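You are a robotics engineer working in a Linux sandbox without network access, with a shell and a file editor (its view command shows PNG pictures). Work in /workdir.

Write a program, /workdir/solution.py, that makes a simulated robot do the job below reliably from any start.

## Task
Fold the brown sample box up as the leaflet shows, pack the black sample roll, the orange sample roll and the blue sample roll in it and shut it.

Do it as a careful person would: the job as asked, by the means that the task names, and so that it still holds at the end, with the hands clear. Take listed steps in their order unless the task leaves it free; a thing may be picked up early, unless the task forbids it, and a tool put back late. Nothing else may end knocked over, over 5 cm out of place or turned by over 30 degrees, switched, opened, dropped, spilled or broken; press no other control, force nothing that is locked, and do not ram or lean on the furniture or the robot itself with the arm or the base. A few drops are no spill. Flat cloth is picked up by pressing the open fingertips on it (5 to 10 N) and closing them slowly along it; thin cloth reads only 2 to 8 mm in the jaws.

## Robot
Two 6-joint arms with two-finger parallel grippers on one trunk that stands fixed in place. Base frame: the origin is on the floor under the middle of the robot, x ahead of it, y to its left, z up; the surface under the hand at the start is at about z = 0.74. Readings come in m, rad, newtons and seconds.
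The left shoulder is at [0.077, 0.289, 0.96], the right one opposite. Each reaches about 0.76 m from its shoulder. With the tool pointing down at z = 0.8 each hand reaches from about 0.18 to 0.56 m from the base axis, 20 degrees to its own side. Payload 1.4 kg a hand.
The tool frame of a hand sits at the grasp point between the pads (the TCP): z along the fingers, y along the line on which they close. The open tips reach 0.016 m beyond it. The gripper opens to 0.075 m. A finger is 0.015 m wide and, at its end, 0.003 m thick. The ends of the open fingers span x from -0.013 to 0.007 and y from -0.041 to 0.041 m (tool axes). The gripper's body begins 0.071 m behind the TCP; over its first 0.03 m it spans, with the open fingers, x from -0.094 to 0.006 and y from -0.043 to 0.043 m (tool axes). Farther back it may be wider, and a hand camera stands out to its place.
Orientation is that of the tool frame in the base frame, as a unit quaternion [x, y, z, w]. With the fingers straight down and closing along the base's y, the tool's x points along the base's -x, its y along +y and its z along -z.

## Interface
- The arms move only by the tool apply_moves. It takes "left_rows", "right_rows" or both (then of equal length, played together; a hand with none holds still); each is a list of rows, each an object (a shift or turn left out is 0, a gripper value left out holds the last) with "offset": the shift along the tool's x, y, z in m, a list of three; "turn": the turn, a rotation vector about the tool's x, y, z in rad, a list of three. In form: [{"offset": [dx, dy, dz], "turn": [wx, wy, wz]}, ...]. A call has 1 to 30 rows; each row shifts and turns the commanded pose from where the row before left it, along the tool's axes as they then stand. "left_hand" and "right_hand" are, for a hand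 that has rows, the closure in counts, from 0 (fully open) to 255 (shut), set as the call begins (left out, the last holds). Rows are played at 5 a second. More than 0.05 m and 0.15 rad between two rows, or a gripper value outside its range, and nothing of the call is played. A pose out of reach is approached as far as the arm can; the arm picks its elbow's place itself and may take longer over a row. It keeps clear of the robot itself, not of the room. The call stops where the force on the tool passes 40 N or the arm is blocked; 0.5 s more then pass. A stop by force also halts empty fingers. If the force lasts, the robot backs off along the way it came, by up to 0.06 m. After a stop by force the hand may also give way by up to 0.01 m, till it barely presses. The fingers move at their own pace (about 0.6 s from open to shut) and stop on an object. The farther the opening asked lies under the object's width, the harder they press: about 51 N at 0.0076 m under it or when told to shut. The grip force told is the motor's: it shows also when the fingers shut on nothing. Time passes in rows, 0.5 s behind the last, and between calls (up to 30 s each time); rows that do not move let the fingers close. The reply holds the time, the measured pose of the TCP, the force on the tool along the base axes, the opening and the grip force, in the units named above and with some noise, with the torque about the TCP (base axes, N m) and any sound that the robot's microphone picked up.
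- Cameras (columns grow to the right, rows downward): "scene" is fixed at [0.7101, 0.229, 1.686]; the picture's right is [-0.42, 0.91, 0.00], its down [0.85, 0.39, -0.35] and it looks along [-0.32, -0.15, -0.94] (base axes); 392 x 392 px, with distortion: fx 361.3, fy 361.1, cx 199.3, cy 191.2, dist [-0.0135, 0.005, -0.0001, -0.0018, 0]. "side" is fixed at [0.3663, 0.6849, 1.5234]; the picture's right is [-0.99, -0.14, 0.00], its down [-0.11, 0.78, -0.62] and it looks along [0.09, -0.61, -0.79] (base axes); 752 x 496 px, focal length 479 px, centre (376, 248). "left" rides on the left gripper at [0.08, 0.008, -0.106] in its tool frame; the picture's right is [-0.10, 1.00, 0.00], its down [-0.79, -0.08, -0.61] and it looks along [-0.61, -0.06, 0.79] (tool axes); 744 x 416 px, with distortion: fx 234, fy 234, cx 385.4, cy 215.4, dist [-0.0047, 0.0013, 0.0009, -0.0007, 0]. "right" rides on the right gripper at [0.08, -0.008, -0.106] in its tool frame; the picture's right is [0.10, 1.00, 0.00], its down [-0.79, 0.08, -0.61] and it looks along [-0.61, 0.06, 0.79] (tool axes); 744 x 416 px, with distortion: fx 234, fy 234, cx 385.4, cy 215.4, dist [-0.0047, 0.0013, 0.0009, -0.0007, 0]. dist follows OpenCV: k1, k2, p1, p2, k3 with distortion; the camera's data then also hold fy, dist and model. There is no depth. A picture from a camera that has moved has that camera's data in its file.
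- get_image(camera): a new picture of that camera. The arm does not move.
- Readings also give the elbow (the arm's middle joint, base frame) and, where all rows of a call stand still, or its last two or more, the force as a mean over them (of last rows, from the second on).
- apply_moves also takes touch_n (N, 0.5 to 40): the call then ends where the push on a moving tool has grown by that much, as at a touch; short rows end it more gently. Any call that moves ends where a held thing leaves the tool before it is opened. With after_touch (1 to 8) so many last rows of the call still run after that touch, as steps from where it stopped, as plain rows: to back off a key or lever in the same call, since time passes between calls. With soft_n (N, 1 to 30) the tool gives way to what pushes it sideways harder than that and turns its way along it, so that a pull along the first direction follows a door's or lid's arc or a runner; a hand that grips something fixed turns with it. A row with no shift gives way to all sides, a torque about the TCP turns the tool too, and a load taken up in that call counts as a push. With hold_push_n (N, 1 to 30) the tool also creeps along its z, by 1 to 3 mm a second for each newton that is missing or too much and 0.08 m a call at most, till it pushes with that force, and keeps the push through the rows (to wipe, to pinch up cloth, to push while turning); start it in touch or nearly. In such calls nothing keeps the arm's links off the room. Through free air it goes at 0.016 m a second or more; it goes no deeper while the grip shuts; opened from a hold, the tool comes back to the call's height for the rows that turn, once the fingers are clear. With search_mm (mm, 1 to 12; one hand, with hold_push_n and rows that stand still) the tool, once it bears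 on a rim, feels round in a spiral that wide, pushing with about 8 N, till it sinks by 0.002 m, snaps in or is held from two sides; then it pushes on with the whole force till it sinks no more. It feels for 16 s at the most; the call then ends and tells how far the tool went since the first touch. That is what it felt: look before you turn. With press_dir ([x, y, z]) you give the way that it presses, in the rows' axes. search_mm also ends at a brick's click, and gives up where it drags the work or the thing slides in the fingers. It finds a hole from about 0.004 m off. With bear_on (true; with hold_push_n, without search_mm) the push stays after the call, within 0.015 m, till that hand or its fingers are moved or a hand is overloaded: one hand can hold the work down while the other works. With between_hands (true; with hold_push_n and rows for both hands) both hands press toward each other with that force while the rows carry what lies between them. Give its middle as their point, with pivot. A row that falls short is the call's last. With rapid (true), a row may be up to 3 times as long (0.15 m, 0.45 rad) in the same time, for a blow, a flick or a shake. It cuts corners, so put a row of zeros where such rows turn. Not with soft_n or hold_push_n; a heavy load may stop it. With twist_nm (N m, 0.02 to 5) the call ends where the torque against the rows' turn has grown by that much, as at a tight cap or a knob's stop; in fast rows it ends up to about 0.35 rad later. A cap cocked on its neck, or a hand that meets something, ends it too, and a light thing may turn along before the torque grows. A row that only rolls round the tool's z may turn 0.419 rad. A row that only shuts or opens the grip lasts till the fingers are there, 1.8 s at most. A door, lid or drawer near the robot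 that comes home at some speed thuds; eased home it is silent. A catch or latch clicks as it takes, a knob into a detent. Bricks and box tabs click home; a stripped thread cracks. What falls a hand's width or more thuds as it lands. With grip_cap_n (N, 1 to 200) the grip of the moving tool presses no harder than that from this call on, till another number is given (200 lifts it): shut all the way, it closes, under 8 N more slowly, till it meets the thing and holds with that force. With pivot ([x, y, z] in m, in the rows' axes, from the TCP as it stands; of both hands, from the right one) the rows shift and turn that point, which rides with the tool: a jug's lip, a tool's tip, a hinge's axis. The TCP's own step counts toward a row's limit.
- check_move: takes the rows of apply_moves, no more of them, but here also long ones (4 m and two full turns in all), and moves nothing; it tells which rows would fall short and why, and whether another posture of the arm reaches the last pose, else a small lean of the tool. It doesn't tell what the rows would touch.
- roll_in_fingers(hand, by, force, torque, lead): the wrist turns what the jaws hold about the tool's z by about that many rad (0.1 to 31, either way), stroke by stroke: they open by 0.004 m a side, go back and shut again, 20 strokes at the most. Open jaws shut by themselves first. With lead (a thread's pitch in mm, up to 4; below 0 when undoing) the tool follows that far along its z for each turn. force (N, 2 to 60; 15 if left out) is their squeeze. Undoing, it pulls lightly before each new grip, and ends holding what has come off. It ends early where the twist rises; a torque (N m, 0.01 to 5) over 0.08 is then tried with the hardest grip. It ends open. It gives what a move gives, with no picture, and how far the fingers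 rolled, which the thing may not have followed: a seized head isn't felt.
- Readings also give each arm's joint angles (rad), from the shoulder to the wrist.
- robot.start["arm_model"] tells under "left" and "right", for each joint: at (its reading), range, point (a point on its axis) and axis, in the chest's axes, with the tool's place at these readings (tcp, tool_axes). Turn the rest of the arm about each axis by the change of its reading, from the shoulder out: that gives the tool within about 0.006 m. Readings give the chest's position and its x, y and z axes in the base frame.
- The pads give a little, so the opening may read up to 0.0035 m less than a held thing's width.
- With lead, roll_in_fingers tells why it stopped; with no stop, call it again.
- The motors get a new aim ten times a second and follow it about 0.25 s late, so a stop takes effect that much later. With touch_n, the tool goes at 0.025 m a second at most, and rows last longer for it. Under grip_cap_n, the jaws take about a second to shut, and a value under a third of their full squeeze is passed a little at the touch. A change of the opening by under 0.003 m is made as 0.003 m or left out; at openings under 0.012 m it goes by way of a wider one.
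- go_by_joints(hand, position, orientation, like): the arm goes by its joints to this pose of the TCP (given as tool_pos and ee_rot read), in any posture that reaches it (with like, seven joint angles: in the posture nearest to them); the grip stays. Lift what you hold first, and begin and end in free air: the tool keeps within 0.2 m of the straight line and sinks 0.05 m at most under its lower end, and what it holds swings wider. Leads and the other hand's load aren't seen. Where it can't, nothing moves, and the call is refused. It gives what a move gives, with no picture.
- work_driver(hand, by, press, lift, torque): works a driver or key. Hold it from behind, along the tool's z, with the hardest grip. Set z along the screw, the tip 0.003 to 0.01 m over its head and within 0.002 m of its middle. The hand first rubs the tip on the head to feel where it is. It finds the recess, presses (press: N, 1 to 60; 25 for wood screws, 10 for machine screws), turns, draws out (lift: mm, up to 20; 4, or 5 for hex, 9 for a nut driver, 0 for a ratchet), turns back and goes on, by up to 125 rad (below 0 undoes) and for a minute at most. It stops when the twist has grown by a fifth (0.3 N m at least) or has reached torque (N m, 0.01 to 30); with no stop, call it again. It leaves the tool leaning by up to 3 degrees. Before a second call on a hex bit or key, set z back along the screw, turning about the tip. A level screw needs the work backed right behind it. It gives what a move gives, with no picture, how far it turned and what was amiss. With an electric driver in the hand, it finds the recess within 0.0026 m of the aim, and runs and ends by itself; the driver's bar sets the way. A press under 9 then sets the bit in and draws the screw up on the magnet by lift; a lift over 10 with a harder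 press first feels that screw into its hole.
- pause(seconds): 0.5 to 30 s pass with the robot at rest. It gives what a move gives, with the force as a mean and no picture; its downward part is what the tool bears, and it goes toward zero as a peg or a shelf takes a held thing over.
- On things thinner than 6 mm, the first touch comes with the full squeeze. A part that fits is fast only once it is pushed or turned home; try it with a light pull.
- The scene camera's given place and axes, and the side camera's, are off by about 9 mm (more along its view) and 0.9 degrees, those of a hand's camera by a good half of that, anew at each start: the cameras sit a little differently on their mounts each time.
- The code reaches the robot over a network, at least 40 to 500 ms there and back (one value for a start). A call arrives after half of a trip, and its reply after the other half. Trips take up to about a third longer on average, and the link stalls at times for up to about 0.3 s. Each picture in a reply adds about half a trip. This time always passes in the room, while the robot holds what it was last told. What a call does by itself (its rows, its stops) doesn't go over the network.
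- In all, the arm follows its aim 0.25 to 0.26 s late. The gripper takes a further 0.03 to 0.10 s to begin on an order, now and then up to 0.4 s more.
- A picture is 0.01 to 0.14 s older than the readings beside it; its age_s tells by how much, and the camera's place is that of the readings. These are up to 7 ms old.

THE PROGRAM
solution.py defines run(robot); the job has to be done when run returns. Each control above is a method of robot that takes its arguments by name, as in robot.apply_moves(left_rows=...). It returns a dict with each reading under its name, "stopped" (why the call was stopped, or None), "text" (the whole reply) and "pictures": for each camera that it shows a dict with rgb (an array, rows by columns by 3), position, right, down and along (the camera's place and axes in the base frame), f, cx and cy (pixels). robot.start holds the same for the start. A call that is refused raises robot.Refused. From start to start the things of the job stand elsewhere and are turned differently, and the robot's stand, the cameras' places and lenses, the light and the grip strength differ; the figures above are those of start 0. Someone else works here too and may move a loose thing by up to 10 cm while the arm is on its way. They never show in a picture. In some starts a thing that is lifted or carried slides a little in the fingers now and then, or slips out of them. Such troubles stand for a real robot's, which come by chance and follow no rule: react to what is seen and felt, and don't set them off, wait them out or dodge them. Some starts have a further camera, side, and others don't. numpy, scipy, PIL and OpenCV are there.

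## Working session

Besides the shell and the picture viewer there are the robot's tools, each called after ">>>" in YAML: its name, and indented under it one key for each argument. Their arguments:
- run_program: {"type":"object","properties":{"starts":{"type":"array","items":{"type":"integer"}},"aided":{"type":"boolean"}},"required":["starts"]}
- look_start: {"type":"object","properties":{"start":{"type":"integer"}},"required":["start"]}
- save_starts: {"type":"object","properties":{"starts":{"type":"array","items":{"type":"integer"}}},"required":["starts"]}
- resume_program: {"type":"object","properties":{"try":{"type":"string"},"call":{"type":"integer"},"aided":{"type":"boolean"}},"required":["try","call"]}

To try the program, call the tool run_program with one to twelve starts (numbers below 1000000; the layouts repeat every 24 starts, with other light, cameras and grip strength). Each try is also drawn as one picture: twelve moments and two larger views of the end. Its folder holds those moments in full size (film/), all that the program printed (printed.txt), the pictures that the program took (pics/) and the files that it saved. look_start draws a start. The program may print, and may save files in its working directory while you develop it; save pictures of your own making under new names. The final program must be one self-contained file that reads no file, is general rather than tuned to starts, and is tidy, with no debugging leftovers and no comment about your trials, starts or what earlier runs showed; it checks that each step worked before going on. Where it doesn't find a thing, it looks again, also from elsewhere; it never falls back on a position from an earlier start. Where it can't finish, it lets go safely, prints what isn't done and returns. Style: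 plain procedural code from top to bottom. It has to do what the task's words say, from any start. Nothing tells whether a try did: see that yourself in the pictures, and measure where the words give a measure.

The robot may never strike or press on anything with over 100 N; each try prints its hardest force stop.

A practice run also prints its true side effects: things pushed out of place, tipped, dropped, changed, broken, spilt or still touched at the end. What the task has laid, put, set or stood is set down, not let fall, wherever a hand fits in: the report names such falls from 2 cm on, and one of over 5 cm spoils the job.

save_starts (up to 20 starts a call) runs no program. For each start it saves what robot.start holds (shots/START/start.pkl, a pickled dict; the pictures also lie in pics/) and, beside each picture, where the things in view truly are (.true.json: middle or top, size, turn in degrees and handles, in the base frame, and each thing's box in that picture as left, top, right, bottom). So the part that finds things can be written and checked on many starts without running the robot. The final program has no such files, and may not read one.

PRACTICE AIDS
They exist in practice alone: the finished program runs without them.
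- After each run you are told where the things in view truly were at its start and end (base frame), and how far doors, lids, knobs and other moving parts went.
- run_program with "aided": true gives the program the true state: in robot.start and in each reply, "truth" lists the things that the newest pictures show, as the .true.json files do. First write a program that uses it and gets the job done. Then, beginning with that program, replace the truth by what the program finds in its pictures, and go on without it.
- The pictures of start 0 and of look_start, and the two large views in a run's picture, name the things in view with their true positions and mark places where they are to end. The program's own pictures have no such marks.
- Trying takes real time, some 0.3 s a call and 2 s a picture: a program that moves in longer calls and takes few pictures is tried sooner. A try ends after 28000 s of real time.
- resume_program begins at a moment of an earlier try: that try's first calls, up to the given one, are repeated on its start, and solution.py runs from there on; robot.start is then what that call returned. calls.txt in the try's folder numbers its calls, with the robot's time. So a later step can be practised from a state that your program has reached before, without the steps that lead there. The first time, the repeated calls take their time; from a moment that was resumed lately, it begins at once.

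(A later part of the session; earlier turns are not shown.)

```bash
cd /workdir; ls; ls exp tools runs | head -100
```

```text
__pycache__
exp
log.pkl
mk
pics
runs
shots
solution.py
start0
tools
v
exp:
e1.py
e2.py
e3.py
e4.py
fold.py
hand.py
lib.py
see.py
turn.py

runs:
003_start3
004_start3
005_start3
006_start3
007_start16
008_start16
009_start16
010_start16
011_start16
012_start16
013_start16
014_start16
015_start14
016_start14
017_start14
018_start14
019_start16
020_start16
021_start16
022_start16
023_start16
024_start16
025_start16
026_start16
027_start16
028_start16
029_start14
030_start16
031_start16
032_start16
033_start16
034_start16
035_start16

tools:
L.py
cam.py
dry.py
geom.py
kin.py
kin0.py
mont.py
poses.json
r2.py
reachC.py
rect.py
summ.py
top.py
true.py
```

```bash
cd /workdir; cat exp/lib.py exp/see.py
```

```text
import numpy as np, cv2, time
from scipy.spatial.transform import Rotation as Rot
np.set_printoptions(precision=4,suppress=True,linewidth=200)
T0=np.diag([-1.,1,-1]); Z0=0.74
def Rx(a): c,s=np.cos(a),np.sin(a); return np.array([[1,0,0],[0,c,-s],[0,s,c]])
def Ry(a): c,s=np.cos(a),np.sin(a); return np.array([[c,0,s],[0,1,0],[-s,0,c]])
def Rz(a): c,s=np.cos(a),np.sin(a); return np.array([[c,-s,0],[s,c,0],[0,0,1]])
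rad=np.radians
def ori(yaw,pitch=0,roll=0):
    "yaw: where the camera looks; pitch>0: tip leads away from the camera; roll>0: tip leads to tool +y"
    return Rz(rad(yaw))@Rx(rad(roll))@Ry(-rad(pitch))@T0
G={'cmd':{},'r':None,'robot':None,'th':{}}
SH={'left side':'LS','right side':'RS','left front ear':'LFE','right front ear':'RFE','left back ear':'LBE','right back ear':'RBE','front wall':'FW','wall top':'WT','inner wall':'IW','back wall':'BW','lid':'LID','lid flap':'FL','left lid wing':'LW','right lid wing':'RW'}
def note(r):
    if 'left_tool_pos' in r:
        G['r']=r
        import pickle
        with open('log.pkl','ab') as f: pickle.dump(({k:v for k,v in r.items() if k!='pictures'},dict(G['cmd'])),f)
    tr=r.get('truth')
    if tr:
        tr=tr['things'] if isinstance(tr,dict) else tr
        G['now']={t['name'].replace('brown sample box','').strip():t for t in tr}
        G['th'].update(G['now'])
    return r
def init(robot):
    G['robot']=robot; note(robot.start)
    for h in ('left','right'): G['cmd'][h]=meas(h)
def meas(h):
    r=G['r']; return np.array(r[h+'_tool_pos']),Rot.from_quat(r[h+'_ee_rot']).as_matrix()
def boxpose():
    th=G['th']; c=np.array(th['']['centre'][:2]); a=rad(th['']['yaw'])
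    return np.r_[c,Z0],Rz(a)
def setbox(): G['B']=boxpose()
def tobase(p,R,tip):
    c,B=G['B']; R=B@R; return c+B@np.array(p,float)-R@np.array(tip,float),R
TIP=(0,0,0.016)
def W(p,R,tip=TIP): return tobase(p,R,tip)
def status(tag,hands=('left','right')):
    r=G['r']; c,B=G['B']; s=f"{tag:10s} t{r['t']:.0f} "
    for h in hands:
        p,R=meas(h); e=B.T@(p-G['cmd'][h][0]); q=B.T@(p+R@np.array(TIP)-c)
        s+=f"{h[0].upper()}{np.round(q*1000).astype(int).tolist()} e{np.round(e*1000).astype(int).tolist()} F{np.round(B.T@r[h+'_contact_force']).astype(int).tolist()} "
    n=G.get('now',{})
    s+=' '.join(f"{SH[k]}{n[k]['now']:.0f}" for k in SH if k in n and abs(n[k]['now'])>0.6)
    if '' in n: s+=f" box{np.round(B.T@(np.array(n['']['centre'])-c)*1000).astype(int).tolist()},{n['']['yaw']:.0f},{n['']['tilt']}"
    if r['stopped']: s+=' STOP '+str(r['stopped'])[:90]
    for l in r['text'].split('\n'):
        if 'sound' in l or 'hear' in l: s+=' '+l
    print(s.replace(', ',','))
def go(h,pose):
    G['cmd'][h]=pose
    r=note(G['robot'].go_by_joints(hand=h,position=pose[0].tolist(),orientation=Rot.from_matrix(pose[1]).as_quat().tolist())); G['cmd'][h]=pose; return r
def move(left=None,right=None,step=0.03,ang=0.14,grip={},**kw):
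    paths={h:(w if isinstance(w,list) else [w]) for h,w in (('left',left),('right',right)) if w is not None}
    n=max(len(w) for w in paths.values()); rows={h:[] for h in paths}
    for i in range(n):
        seg={h:(G['cmd'][h],w[min(i,len(w)-1)]) for h,w in paths.items()}
        k=max(int(np.ceil(max(np.linalg.norm(b[0]-a[0])/step,Rot.from_matrix(a[1].T@b[1]).magnitude()/ang,1e-6))) for a,b in seg.values())
        for h,(a,b) in seg.items():
            w=Rot.from_matrix(a[1].T@b[1]).as_rotvec()/k; R=a[1]
            for j in range(k):
                rows[h].append({'offset':(R.T@(b[0]-a[0])/k).tolist(),'turn':w.tolist()}); R=R@Rot.from_rotvec(w).as_matrix()
            G['cmd'][h]=b
            q,mg,rc=ik(h,*b)
            if mg<0.02 or rc<0.002: raise RuntimeError(f'{h} limit {q.round(2)} {mg:.2f} {rc:.3f}')
    m=len(next(iter(rows.values())))
    for i in range(0,m,30):
        a={h+'_rows':rows[h][i:i+30] for h in rows}; a.update({h+'_hand':v for h,v in grip.items()})
        r=note(G['robot'].apply_moves(**a,**kw))
        ex=[l for l in r['text'].split('\n') if not l.startswith(('left_','right_','chest','t:','stopped')) and 'allow a turn' not in l and 'stops so far' not in l]
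        if ex: print('   |',' / '.join(ex)[:300])
        if 'out of reach' in r['text']:
            for h in rows: G['cmd'][h]=meas(h)
        if r['stopped']:
            if 'as much as' not in r['stopped']: print('STOPPED',r['stopped'][:75])
            for h in rows: G['cmd'][h]=meas(h)
            break
    return r
def grip(h,v,**kw): return note(G['robot'].apply_moves(**{h+'_rows':[{}],h+'_hand':v},**kw))
def pic(c): return note(G['robot'].get_image(camera=c))
def pause(s): return note(G['robot'].pause(seconds=s))
def extra(r): 
    print('   |',' / '.join(l for l in r['text'].split('\n') if not l.startswith(('left_','right_','chest','t:')))[:400])
def tipnow(h,tip=TIP):
    c,B=G['B']; p,R=meas(h); return B.T@(p+R@np.array(tip)-c)
def touch(h,d=(0,0,-0.03),n=3):
    p,R=G['cmd'][h]; return move(**{h:(p+G['B'][1]@np.array(d),R)},step=0.002,touch_n=n)

LO=np.array([-2.583,-1.536,0,0.035,-1.536,0.035,-2.059]);HI=np.array([3.019,2.059,0,3.054,1.536,3.107,2.059])
def ik(hand,p,R):
    s=1 if hand=='left' else -1
    W=np.asarray(p)+R@np.array([-0.044,0,-0.1663])-np.array([0.06,0.3*s,0.96])
    az=np.arctan2(W[1],W[0])
    M=Rz(-az)@R@T0
    a=np.arcsin(np.clip(-M[1,2],-1,1)); th=np.arctan2(M[0,2],M[2,2]); g=np.arctan2(M[1,0],M[1,1])
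    r=np.hypot(W[0],W[1])-0.02+0.074*np.sin(th); z=W[2]+0.074*np.cos(th)
    d=np.hypot(r,z); L1=0.264; L2=np.hypot(0.245,0.06)
    c=(L1*L1+d*d-L2*L2)/(2*L1*d)
    q1=np.arctan2(r,z)-np.arccos(np.clip(c,-1,1))
    er,ez=r-L1*np.sin(q1),z-L1*np.cos(q1)
    f=np.arctan2(-ez,er)+np.arctan2(0.06,0.245)
    q=np.array([-s*az,q1,0,f-q1+np.pi/2,th-f+np.pi/2,s*a+np.pi/2,s*g])
    m=np.delete(np.minimum(q-LO,HI-q),2).min()
    return q,m,L1+L2-d
def fk(hand,q):
    s=1 if hand=='left' else -1
    R=Rz(-s*q[0]); p=np.array([0.06,0.3*s,0.96])+R@[0.02,0,0]; pts=[p]
    R=R@Ry(q[1]); p=p+R@[0,0,0.264]; pts.append(p)
    R=R@Ry(q[3]-np.pi/2); p=p+R@[0.245,0,0.06]; pts.append(p)
    R=R@Ry(q[4]-np.pi/2); p=p+R@[0,0,-0.074]; pts.append(p)
    R=R@Rx(s*(q[5]-np.pi/2))@Rz(s*q[6])@T0
    return p+R@[0.044,0,0.1663],R,pts
def jac(hand,q):
    p,R,_=fk(hand,q); J=np.zeros((6,6))
    for c,j in enumerate((0,1,3,4,5,6)):
        d=np.array(q,float); d[j]+=1e-6; p2,R2,_=fk(hand,d)
        J[:3,c]=(p2-p)/1e-6; J[3:,c]=Rot.from_matrix(R2@R.T).as_rotvec()/1e-6
    return J

KJ=np.array([80,80,80,10,10,10.]); JI=[0,1,3,4,5,6]
def loaded(h,pose,F,at=TIP,M=(0,0,0)):
    "command that makes the tool, standing at pose, push with F (box axes) at tool point at"
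    p,R=pose; B=G['B'][1]; F=B@np.array(F,float); q=ik(h,p,R)[0]; J=jac(h,q)
    d=J@((J.T@np.r_[F,np.cross(R@np.array(at),F)+B@np.array(M,float)])/KJ)
    return p+d[:3],Rot.from_rotvec(d[3:]).as_matrix()@R
def force(h,at=TIP):
    "push of the tool from the joints' lag"
    q=ik(h,*meas(h))[0]; qc=ik(h,*G['cmd'][h])[0]
    w=np.linalg.solve(jac(h,q).T,KJ*(qc-q)[JI]); B=G['B'][1]
    return B.T@w[:3]
def ang(k):
    return [t['now'] for n,t in G['th'].items() if SH.get(n)==k][0]

# ---------------------------------------------------------------- model of the box
CARD=0.003
def mirrored(pts): return [(-u,v) for u,v in pts[::-1]]
def across(pts): return pts+mirrored(pts)
SIDE=[(.0815,-.0832),(.1198,-.0832),(.1198,.0832),(.0815,.0832)]
FEAR=[(.085,-.0832),(.085,-.1325),(.1085,-.1325),(.118,-.114),(.118,-.0832)]
BEAR=[(.118,.0832),(.118,.109),(.1085,.1285),(.085,.1285),(.085,.0832)]
WING=[(.077,.1295),(.085,.132),(.093,.138),(.1015,.1505),(.107,.164),(.107,.2697),(.077,.280)]
TAB=[(.029,-.169),(.029,-.172),(.061,-.172),(.061,-.169)]
# name: parent, point on the hinge, hinge axis, convex pieces
PANELS={'floor':(None,None,None,[across([(.0815,-.0866),(.0815,.0866)])]),
 'RS':('floor',(.0815,0),(0,-1),[SIDE]),'LS':('floor',(-.0815,0),(0,1),[mirrored(SIDE)]),
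 'RFE':('RS',(0,-.0832),(-1,0),[FEAR]),'LFE':('LS',(0,-.0832),(-1,0),[mirrored(FEAR)]),
 'RBE':('RS',(0,.0832),(1,0),[BEAR]),'LBE':('LS',(0,.0832),(1,0),[mirrored(BEAR)]),
 'FW':('floor',(0,-.0866),(-1,0),[across([(.083,-.1247),(.083,-.0866)])]),
 'WT':('FW',(0,-.1247),(-1,0),[across([(.080,-.1315),(.080,-.1247)])]),
 'IW':('WT',(0,-.1315),(-1,0),[across([(.076,-.169),(.079,-.1315)]),TAB,mirrored(TAB)]),
 'BW':('floor',(0,.0866),(1,0),[across([(.0815,.0866),(.0815,.1244)])]),
 'LID':('BW',(0,.1244),(1,0),[across([(.077,.1244),(.077,.2875)])]),
 'FL':('LID',(0,.2875),(1,0),[across([(.072,.2875),(.061,.3175)])]),
 'RW':('LID',(.077,0),(0,-1),[WING]),'LW':('LID',(-.077,0),(0,1),[mirrored(WING)])}
def frames(A):
    F={}
    for k,(par,pt,ax,_) in PANELS.items():
        if par is None: F[k]=(np.zeros(3),np.eye(3)); continue
        c=np.array([*pt,CARD/2]); R=(Rx(rad(A.get(k,0))*ax[0]) if ax[0] else Ry(rad(A.get(k,0))*ax[1])); p0,R0=F[par]
        F[k]=(p0+R0@(c-R@c),R0@R)
    return F
def at(A,k,p): o,R=frames(A)[k]; return o+np.asarray(p)@R.T
def rim_points():
    out={}
    for k,(_,_,_,pieces) in PANELS.items():
        P=[];D=[]
        for poly in pieces:
            poly=np.array(poly)
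            for a,b in zip(poly,np.roll(poly,-1,0)):
                L=np.linalg.norm(b-a); n=int(L/0.005)
                for t in (np.arange(n)+.5)/max(n,1):
                    for z in (0,CARD): P.append([*(a+t*(b-a)),z]); D.append([*((b-a)/L),0])
        out[k]=(np.array(P),np.array(D))
    return out
RIM=rim_points()
def project(cam,X):
    d=np.asarray(X)-cam['position']; z=np.maximum(d@cam['along'],0.01); x=d@cam['right']/z; y=d@cam['down']/z
    k=cam.get('dist',np.zeros(5)); r2=np.minimum(x*x+y*y,4); f=1+k[0]*r2+k[1]*r2*r2
    return np.stack([cam['f']*(x*f+2*k[2]*x*y+k[3]*(r2+2*x*x))+cam['cx'],cam.get('fy',cam['f'])*(y*f+k[2]*(r2+2*y*y)+2*k[3]*x*y)+cam['cy']],-1)
def ray(cam,px):
    K=np.array([[cam['f'],0,cam['cx']],[0,cam.get('fy',cam['f']),cam['cy']],[0,0,1.]])
    n=cv2.undistortPoints(np.array(px,float).reshape(-1,1,2),K,np.array(cam.get('dist',np.zeros(5)),float)).reshape(-1,2)
    return n[:,:1]*cam['right']+n[:,1:]*cam['down']+cam['along']
def fill(mask,cam,X,val=1,k=1):
    X=np.asarray(X); z=(X-cam['position'])@cam['along']-0.015
    if z.max()<=0: return
    if z.min()<0: X=np.array([a for a,s in zip(X,z) if s>0]+[a+(b-a)*s/(s-t) for a,s in zip(X,z) if s>0 for b,t in zip(X,z) if t<=0])
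    q=(project(cam,X)+.5)*k-.5
    cv2.fillConvexPoly(mask,cv2.convexHull(np.clip(q*16,-3e5,3e5).astype(np.int32)),val,shift=4)
def silhouette(cam,box,A,k=1,names=PANELS):
    h,w=cam['rgb'].shape[:2]; m=np.zeros((h*k,w*k),np.uint8); F=frames(A)
    for n in names:
        o,R=F[n]
        for poly in PANELS[n][3]: fill(m,cam,box[0]+(o+np.array([(u,v,z) for u,v in poly for z in (0,CARD)])@R.T)@box[1].T,1,k)
    return m
def sample(im,q): return cv2.remap(im,q[...,0].astype(np.float32),q[...,1].astype(np.float32),cv2.INTER_LINEAR,borderMode=cv2.BORDER_CONSTANT)
def colours(cam,white=(1,1,1)):
    im=cv2.GaussianBlur(cam['rgb'].astype(np.float32),(0,0),0.8)/np.float32(white)+2
    a=np.log(im[...,0]/im[...,1]); b=np.log(im[...,1]/im[...,2]); v=im.mean(2)
    card=np.clip((a-.03)/.08,0,1)*np.clip((b-.08)/.08,0,1)*np.clip((v-35)/15,0,1)*np.clip((.45-a)/.1,0,1)
    green=np.clip((-a-.05)/.08,0,1)*np.clip((b+.05)/.08,0,1)
    return card,green,im[...,0]-im[...,1]
def moved(box,A,free,x):
    return (box[0]+x[:3],Rot.from_rotvec(x[3:6]).as_matrix()@box[1]),{**A,**{k:A.get(k,0)+np.degrees(t) for k,t in zip(free,x[6:])}}
def fit(views,box,A,free={},sd=(.02,.02,.02,.08,.08,.1),reach=(40,25,14,8,5,4,3),dbg=None):
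    "views: (camera, card, green, redness, hidden); free: hinge -> doubt in degrees"
    x=np.zeros(6+len(free)); prior=np.diag(1/np.r_[sd,rad(list(free.values()))])
    def points(x,sel):
        b,a=moved(box,A,free,x); F=frames(a)
        return b[0]+np.vstack([F[k][0]+RIM[k][0]@F[k][1].T for k in PANELS])[sel]@b[1].T
    for L in reach:
        b,a=moved(box,A,free,x); F=frames(a); X=points(x,slice(None)); D=np.vstack([RIM[k][1]@F[k][1].T for k in PANELS])@b[1].T
        obs=[]; tried=0
        for cam,card,green,red,hidden in views:
            m=silhouette(cam,b,a,2).astype(np.float32); q=project(cam,X); t=project(cam,X+D*.001)-q; ln=np.linalg.norm(t,axis=1); n=t[:,::-1]*[1,-1]/(ln[:,None]+1e-9)
            s=sample(m,2*(q[:,None]+np.array([-2.5,-.9,.9,2.5])[:,None]*n[:,None])+.5)
            fwd=(s[:,0]>.9)&(s[:,1]>.9)&(s[:,2:].sum(1)<.3); bwd=(s[:,3]>.9)&(s[:,2]>.9)&(s[:,:2].sum(1)<.3); n[bwd]*=-1
            h,w=card.shape
            ok=(fwd|bwd)&((X-cam['position'])@cam['along']>.03)&(q>3).all(1)&(q<[w-4,h-4]).all(1)&(ln>.08)&(sample(hidden,q[:,None])[:,0]<.5)
            i=np.flatnonzero(ok); tried+=len(i)
            if not len(i): continue
            o=np.arange(-L-4,L+5); line=q[i,None]+o[:,None]*n[i,None]; free_=1-sample(hidden,line)
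            c=sample(card,line)*free_; g=sample(green,line)*free_; r=sample(red,line)
            sc=(c[:,:-8]+c[:,1:-7]+c[:,2:-6])*(g[:,6:-2]+g[:,7:-1]+g[:,8:])/9; grad=r[:,3:-5]-r[:,5:-3]
            val=np.where(sc>.3,grad*(1-.4*np.abs(o[4:-4])/L),0); j=val.argmax(1); k=np.arange(len(i)); good=val[k,j]>0
            gr=np.maximum(r[:,:-2]-r[:,2:],0)[k[:,None],j[:,None]+np.arange(1,6)]**2+1e-9
            d=o[j+4]+(gr*np.arange(-2,3)).sum(1)/gr.sum(1)
            i,d=i[good],d[good]; obs.append((cam,i,n[i],q[i]+d[:,None]*n[i],np.minimum(1,np.sqrt(ln[i]*5/4))))
        found=sum(len(o[1]) for o in obs)
        if found<12: return None
        def res(x):
            X=points(x,slice(None)); return np.concatenate([((project(cam,X[i])-e)*n).sum(1) for cam,i,n,e,_ in obs])
        w0=np.concatenate([o[4] for o in obs]); r=res(x); J=np.array([(res(x+d*1e-5)-r)/1e-5 for d in np.eye(len(x))]).T; dx=np.zeros(len(x))
        for c in (L,L/2,L/4,L/4):
            w=w0/np.sqrt(1+((r+J@dx)/c)**2)/(L/2)
            H=np.vstack([J*w[:,None],prior]); dx=np.linalg.lstsq(H,-np.r_[r*w,prior@x],rcond=None)[0]
        x=x+dx; r=r+J@dx
    b,a=moved(box,A,free,x)
    if dbg is not None: dbg+=obs
    return {'box':b,'A':a,'found':int((np.abs(r)<1.5).sum()),'tried':tried,'rms':float(np.sqrt(np.mean(np.minimum(r*r,4)))),'sd':np.sqrt(np.diag(np.linalg.inv(H.T@H)))}
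# ---------------------------------------------------------------- the gripper in its own camera
FINGER=[(.006,0,.016),(-.005,0,.016),(.006,.0025,.016),(-.005,.0025,.016),(.007,.008,-.014),(.008,.026,-.056),(.008,0,-.056),(-.052,0,-.032),(-.052,.012,-.032),(-.052,.026,-.056),(-.052,0,-.056)]
BODY=[(x,y,z) for x in (-.094,.008) for y in (-.045,.045) for z in (-.067,-.16)]
def gripper_mask(cam,pose,w,grow=3):
    m=np.zeros(cam['rgb'].shape[:2],np.uint8); p,R=pose
    for s in (1,-1): fill(m,cam,p+np.array([(x,s*(y+w/2),z) for x,y,z in FINGER])@R.T)
    fill(m,cam,p+np.array(BODY)@R.T)
    return cv2.dilate(m,np.ones((2*grow+1,)*2,np.uint8)) if grow else m
MOUNT={h:(np.array([.08,.008*s,-.106]),Rot.from_matrix(np.array([[-.1*s,1,0],[-.79,-.08*s,-.61],[-.609,-.06*s,.791]]).T).as_matrix()) for h,s in (('left',1),('right',-1))}
def toolof(h,cam):
    R=Rot.from_matrix(np.array([cam['right'],cam['down'],cam['along']]).T@MOUNT[h][1].T).as_matrix()
    return cam['position']-R@MOUNT[h][0],R
def find_tips(cam,pose,w):
    "shift of the fingers (tool axes) against where the camera's given place puts them, and the camera's white"
    p,R=pose; im=cam['rgb'].astype(np.float32)
    core=cv2.erode(gripper_mask(cam,pose,w,0),np.ones((25,25),np.uint8))>0; grey=np.median(im[core],0); white=grey/grey.mean()
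    im=cv2.GaussianBlur(im/white,(0,0),0.6); light=im.mean(2)+(im.max(2)-im.min(2)); logl=np.log(light+5)
    edge=[((.006,.00255+.181*t,.016-t),(0,.181,-1),(0,1,0)) for t in np.arange(.002,.026,.0015)]+[((x,0,.0159),(1,0,0),(0,-1,0)) for x in np.arange(-.0035,.0045,.001)]
    edge+=[((-.0045-t,0,.016-t),(1,0,1),(0,-1,0)) for t in np.arange(.002,.014,.0015)]+[((.006,y,.016),(0,1,0),(1,0,1)) for y in (.001,.0013,.0016)]
    X,D,O=[np.vstack([np.array([e[k] for e in edge])*[1,s,1]+(k==0)*np.array([0,s*w/2,0]) for s in (1,-1)]) for k in range(3)]
    to_px=lambda X:project(cam,p+X@R.T)
    q=to_px(X); n=(to_px(X+D*1e-3)-q)[:,::-1]*[1,-1]; n/=np.linalg.norm(n,axis=1)[:,None]; n*=np.sign(((to_px(X+O*1e-3)-q)*n).sum(1))[:,None]
    grid=np.stack(np.meshgrid(*[np.arange(-.015,.0151,.0012)]*3),-1).reshape(-1,1,3); q=to_px(X[::2]+grid)
    d=grid[np.clip(sample(logl,q+2*n[::2])-sample(logl,q-2*n[::2]),-.5,.5).mean(1).argmax(),0]
    for L in (4,2.5,2):
        q=to_px(X+d); o=np.arange(-L-1,L+1.01,.25); g=sample(light,q[:,None]+o[:,None]*n[:,None]); g=np.maximum(g[:,8:]-g[:,:-8],0)
        g=np.maximum(g-.6*g.max(1)[:,None],0)+1e-9; r=(g*o[4:-4]).sum(1)/g.sum(1)
        J=np.array([((to_px(X+d+e*1e-4)-q)*n).sum(1)/1e-4 for e in np.eye(3)]).T; step=np.zeros(3)
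        for _ in range(4): wt=1/np.sqrt(1+((r-J@step)/.4)**2); step=np.linalg.lstsq(J*wt[:,None],r*wt,rcond=None)[0]
        d=d+step
    return d,white,float(np.percentile(np.abs(r-J@step),80))
```

```bash
cd /workdir; cat exp/hand.py exp/fold.py exp/turn.py exp/e4.py; cat mk
```

```text
G['Bh']={}; G['cal']={}; G['A']={}
def ypr(R):
    M=R@T0; return np.degrees([np.arctan2(-M[0,1],M[1,1]),-np.arctan2(-M[2,0],M[2,2]),np.arcsin(M[2,1])])
def truthA(): return {SH[k]:t['now'] for k,t in G['th'].items() if k in SH}
def look(h,free={},say=True):
    cam=pic(h)['pictures'][h]; po=toolof(h,cam); w=op(h)
    if h not in G['cal']:
        c=find_tips(cam,po,w); print('tips',h,c[0]*1000,c[2])
        if c[2]<0.6: G['cal'][h]=c
    d,white=G['cal'][h][:2] if h in G['cal'] else c[:2]
    f=fit([(cam,*colours(cam,white),gripper_mask(cam,(po[0]+po[1]@d,po[1]),w).astype(np.float32))],boxpose(),truthA(),free)
    if f is None: print('no fit'); return
    G['Bh'][h]=f['box']
    if say: print('   see',h[0],'w%.1f'%(w*1000),*[(tipat(h,(0,s*w/2,.016))*1000).round(1) for s in (-1,1)],ypr(f['box'][1].T@po[1]).round(1),f['found'],f['tried'],{k:round(f['A'][k],1) for k in free})
    return f
def dtip(h): return G['cal'][h][0] if h in G['cal'] else np.zeros(3)
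def tipat(h,tip=TIP):
    c,B=G['Bh'].get(h,G['B']); p,R=meas(h); return B.T@(p+R@(np.array(tip)+dtip(h))-c)
def H(h,p,R,tip=TIP,F=None,at=None):
    c,B=G['Bh'].get(h,G['B']); R=B@R; pose=(c+B@np.array(p,float)-R@(np.array(tip,float)+dtip(h)),R)
    return pose if F is None else loaded(h,pose,F,tip if at is None else at)
def mv(h,w,**kw): return move(**{h:w},**kw)
def counts(w): return int(np.clip(round(255*(1-w/0.075)),0,255))
def hold(h,v,n=3,**kw): return move(**{h:[G['cmd'][h]]*n},grip={h:v},**kw)
def op(h): return G['r'][h+'_opening']
def calibrate(h,yaw=0):
    setbox(); go(h,W((0,0.0,0.08),ori(yaw,20 if h=='right' else 0))); look(h)

def E(phi): return np.array([np.cos(rad(phi)),np.sin(rad(phi)),0])
Z=np.array([0,0,1.])
def angs(names): return ' '.join('%s%.0f'%(n,ang(n)) for n in names)
def leave(h,up=.06,**kw):
    p,R=meas(h); mv(h,[(p,R),(p+Z*up,R)],**kw); look(h,say=False); setbox()
def drag(h,x,y,yaw,turn=-90,at=(0,0),pitch=0):
    for k in range(2):
        setbox(); c,B=G['B']; a=G['th']['']['yaw']; print('box',c,a)
        if np.hypot(c[0]-x,c[1]-y)<.025 and abs(a-yaw)<5: break
        hold(h,0,1); R=ori(turn,pitch); mv(h,H(h,(*at,.05),R)); look(h,say=False); mv(h,H(h,(*at,.012),R)); mv(h,H(h,(*at,0),R,F=(0,0,-14)),step=.01)
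        c1,B1=G['Bh'][h]; path=[]
        for t in np.linspace(0,1,6)[1:]:
            G['Bh'][h]=(c1+t*(np.array([x,y,Z0])-c),Rz(rad(yaw-a)*t)@B1); d=B.T@(np.array([x,y,Z0])-c); d=4*d/np.linalg.norm(d)
            path.append(H(h,(*at,0),R,F=d+(0,0,-14),at=TIP))
        mv(h,path,step=.015,ang=.07); leave(h,.05); status('dragged',())
def seat(h,hinge,phi,s,a,w,P,lam,pitch=0,top=.05,both=True):
    e=E(phi); A=np.array([*hinge,0])-a*e; xc=.006 if pitch>0 else -.0045 if pitch<0 else .001
    O=lambda lam:ori(phi-90*s,pitch,s*lam); tip=lambda w:(xc,-s*w/2,.016)
    hold(h,counts(w),2,grip_cap_n=200)
    travel(h,H(h,A+Z*top,O(lam),tip(w)),.80); look(h,say=False)
    mv(h,H(h,A+Z*.011,O(lam),tip(w))); look(h,say=False)
    mv(h,H(h,A+Z*.002,O(lam),tip(w),(0,0,-P),(xc,-s*.008,.016) if both else None),step=.006)
    return A,O,tip
def lift(h,names,hinge,phi,s,a,L,lams,P=18,cap=10,pitch=0,gap=.007,bias=.3):
    w=min(a+L+gap,.075); lam=-np.degrees(CARD/w)
    A,O,tip=seat(h,hinge,phi,s,a,w,P,lam,pitch)
    hold(h,255,5,grip_cap_n=cap); look(h,say=False); w=op(h); A=tipat(h,tip(w)); print(names[0],'lift w%.1f'%(w*1000),(A*1000).round(1),(tipat(h,tip(-w))*1000).round(1),end=' '); A[2]=.003
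    for i,lam in enumerate(lams):
        pose=H(h,A-E(phi)*.002*i,O(lam),tip(op(h)),-P*(Z+bias*E(phi)))
        if slack(h,(pose[0]+0,pose[1]))<-99 or ik(h,*pose)[1]<.06 or ik(h,*pose)[2]<.003: break
        r=mv(h,pose,ang=.1); print('| %d w%.0f'%(lam,op(h)*1000),angs(names),end=' ')
        if op(h)<.012 or r['stopped']: break
    hold(h,counts(op(h)+.02),2,grip_cap_n=200); mv(h,H(h,A,O(0),tip(op(h)),(0,0,-8)),grip={h:0}); leave(h); print('rest',angs(names))
def bend(h,names,hinge,phi,s,a,L,ths,P=24,cap=24,r=.028,pitch=0,bite=.004):
    t=rad(ang(names[0])); w=min(a+L*np.cos(t)+.008,.075)
    A,O,tip=seat(h,hinge,phi,s,a,w,P,2,pitch,.06,False); look(h,say=False); A=tipat(h,tip(w)); a=(np.array([*hinge,0])-A)@E(phi); A[2]=.003; print(names[0],'bend a%.1f'%(a*1000))
    x,z=a+L*np.cos(t)+.0015*np.sin(t),L*np.sin(t)-.003; o0=z
    for i,th in enumerate([np.degrees(t),*ths]):
        t=rad(th); x,z=a+L*np.cos(t)+.0015*np.sin(t),L*np.sin(t)-.0015*np.cos(t)-.0015; d=np.hypot(x,z); o=max(o0-.003*i,min(o0,.012)); w=np.sqrt(d*d-o*o); lam=np.degrees(np.arctan2(z,x)-np.arcsin(o/d))
        if th>90+lam: x,z=a+r*np.cos(t)+.0015*np.sin(t),r*np.sin(t)-.0015*np.cos(t)-.0015; w=np.hypot(x,z); lam=np.degrees(np.arctan2(z,x))
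        q=mv(h,[H(h,A-E(phi)*.001*i,O(lam),tip(w),-P*(Z+.3*E(phi)))]*2,grip={h:counts(w-bite)},grip_cap_n=cap)
        print('  t%d lam%.0f w%.0f | %s w%.1f g%.0f'%(th,lam,w*1000,angs(names),op(h)*1000,q[h+'_grasp_force']),np.round(q[h+'_contact_force']),(tipat(h,tip(op(h)))*1000).round(),G['th']['']['centre'],G['th']['']['tilt'])
        if q['stopped']: break
    mv(h,H(h,A,O(lam),tip(.04),(0,0,-12)),grip={h:counts(.04)},grip_cap_n=200); mv(h,H(h,A,O(5),tip(.075),(0,0,-12)),grip={h:0}); leave(h,.07); print('rest',angs(names))

HULL=np.array([(x,y,z) for x in (-.094,.006) for y in (-.043,.043) for z in (-.071,-.101)]+[(.095,y,-.106) for y in (-.02,.02)]+[(-.052,y,-.032) for y in (-.013,.013)])
def slack(h,pose):
    "how well the arm can stand at this pose; below 0 it cannot"
    p,R=pose; q,m,rc=ik(h,p,R); pts=fk(h,q)[2]
    chest=min(np.linalg.norm(np.maximum(np.abs(w-[.06,0,.9])-[.11,.45,.02],0)) for w in [*pts[2:],p+R@[-.044,0,-.11]])
    return min((m-.05)/.3,(rc-.004)/.04,((p+HULL@R.T)[:,2].min()-Z0-.003)/.02,(chest-.065)/.04,1)
def grip_pose(h,box,A,k,spot,heading,flip,lift=0,back=0,side=0):
    o,Rk=frames(A)[k]; z=E(heading); y=flip*Z; R=box[1]@Rk@np.array([np.cross(y,z),y,z]).T
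    return box[0]+box[1]@(o+Rk@[*spot,CARD/2+side]+Z*lift)-R@(np.array([0,0,.016+back])+dtip(h)),R
def between(As,step=8):
    out=[As[0]]
    for b in As[1:]:
        a=out[-1]; b={**a,**b}; n=int(np.ceil(max(abs(b[k]-a.get(k,0)) for k in b)/step))
        out+=[{k:a.get(k,0)+(b[k]-a.get(k,0))*(i+1)/n for k in b} for i in range(n)]
    return out
def choose(h,box,As,k,spot,headings,flips=(1,-1)):
    path=between(As,15); opts=[(min(slack(h,grip_pose(h,box,A,k,spot,hd,f,.004)) for A in path)-.02*i,hd,f) for i,hd in enumerate(headings) for f in flips]
    return max(opts)
def settle(h,pose,n=2,tol=.0012):
    for i in range(n):
        p,R=meas(h); d=pose[0]-p; dR=pose[1]@R.T
        if np.linalg.norm(d)<tol and Rot.from_matrix(dR).magnitude()<.015: break
        c=G['cmd'][h]; mv(h,(c[0]+d,dR@c[1]))
def keep(h,pose):
    "pose, with the offset that the arm now has from its command"
    p,R=meas(h); c=G['cmd'][h]; return pose[0]+c[0]-p,c[1]@R.T@pose[1]
def travel(h,pose,up=.86):
    "through free air, turning by joints"
    p,R=G['cmd'][h]; q0=ik(h,p,R)[0]; z=max(up,p[2]); a=(np.r_[p[:2],z],R); b=(np.r_[pose[0][:2],max(up,pose[0][2])],pose[1])
    a=a if ik(h,*a)[1]>.03 and ik(h,*a)[2]>.003 else (p,R); b=b if ik(h,*b)[1]>.03 and ik(h,*b)[2]>.003 else pose
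    qa,qb=ik(h,*a)[0],ik(h,*b)[0]; n=int(np.abs(qb-qa).max()/.12)+1
    mv(h,[a]+[fk(h,qa+(qb-qa)*t)[:2] for t in np.linspace(0,1,n+1)[1:-1]]+[b,pose],step=.045)
def turn(h,k,spot,As,headings,out=None,flips=(1,-1),w=.024,home=None,names=(),lift=.005,wait=0,back=None):
    setbox(); A0=truthA(); As=[{**A0,**As[0]},*As[1:]]; home=home or G['B']
    sc,hd,f=choose(h,home,As,k,spot,headings,flips); print(k,'heading',hd,f,'slack %.2f'%sc)
    shift=np.zeros(3)
    if out is not None:
        o,Rk=frames(As[0])[k]; rim=at(A0,k,RIM[k][0]); n=Rk[:,2]; shift=E(out)*max(0,(-((rim-o)@n).min()+CARD/2+.004-w/2)/-(E(out)@n))
    B=lambda:(G['Bh'][h][0]+G['Bh'][h][1]@shift,G['Bh'][h][1])
    hold(h,counts(w),1,grip_cap_n=200)
    travel(h,grip_pose(h,B(),As[0],k,spot,hd,f,back=.05)); look(h,say=False)
    pre=grip_pose(h,B(),As[0],k,spot,hd,f,back=.03); mv(h,pre); settle(h,pre); ff=look(h,say=False)
    mv(h,keep(h,grip_pose(h,B(),As[0],k,spot,hd,f))); pic(h)
    hold(h,255,4,grip_cap_n=45); print('  shift',(shift*1000).round(),'fit',ff and (ff['found'],ff['tried']),'w%.1f'%(op(h)*1000),angs([k,*names]))
    c0,B0=B(); dc=home[0]-G['B'][0]-G['B'][1]@shift; dyaw=Rot.from_matrix(home[1]@G['B'][1].T).as_rotvec()
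    path=between(As); n=len(path)-1
    box=lambda t:(c0+dc*t,Rot.from_rotvec(dyaw*t).as_matrix()@B0)
    for i in range(1,n+1,3):
        r=mv(h,[grip_pose(h,box(min(1,2*j/n)),path[j],k,spot,hd,f,lift) for j in range(i,min(i+3,n+1))]); print('  ->%.0f'%path[min(i+2,n)][names[0] if names else k],angs([k,*names]),'w%.1f'%(op(h)*1000),np.round(r[h+'_contact_force']),np.round(r[h+'_moment'],2),G['th']['']['tilt'])
    pic(h)
    if wait: pause(wait)
    path=between([path[-1],back]); mv(h,[grip_pose(h,box(1),A,k,spot,hd,f,.002) for A in path[1:]])
    hold(h,counts(w),2,grip_cap_n=200); mv(h,grip_pose(h,box(1),path[-1],k,spot,hd,f,.002,.06)); look(h,say=False); setbox(); print('  rest',angs([k,*names]),G['th']['']['centre'],G['th']['']['yaw'])
def run(robot):
    init(robot); setbox(); h='left'; home=(np.array([.39,.22,Z0]),Rz(rad(45)))
    go('right',(np.array([0.3,-0.3,0.95]),T0)); calibrate(h,-90); drag(h,.38,.22,45)
    for side,ear,su,sv,g in (('RS','RBE',1,1,65),('LS','LFE',-1,-1,78)):
        for k in range(4):
            lift(h,[ear],(.097*su,.0832*sv),90*sv,sv,.015,.0453 if sv>0 else .0493,[8,18,28,36,44,52],P=16,cap=8)
            if ang(ear)>g-47: break
        turn(h,ear,(.099*su,.096*sv),[{ear:g},{side:62}],[-90*sv-su*sv*d for d in (25,35,45,15)],90*sv,home=home,names=[side],back={side:30,ear:g-15})
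        turn(h,side,(.098*su,.078*sv),[{side:68},{side:150}],[90+90*su+su*d for d in (30,20,40,10,0)],90-90*su,home=home,names=[side,ear],back={side:84},w=.03)
#!/bin/sh
cat exp/lib.py exp/see.py exp/hand.py exp/fold.py exp/turn.py exp/$1.py > solution.py; python -m py_compile solution.py
```

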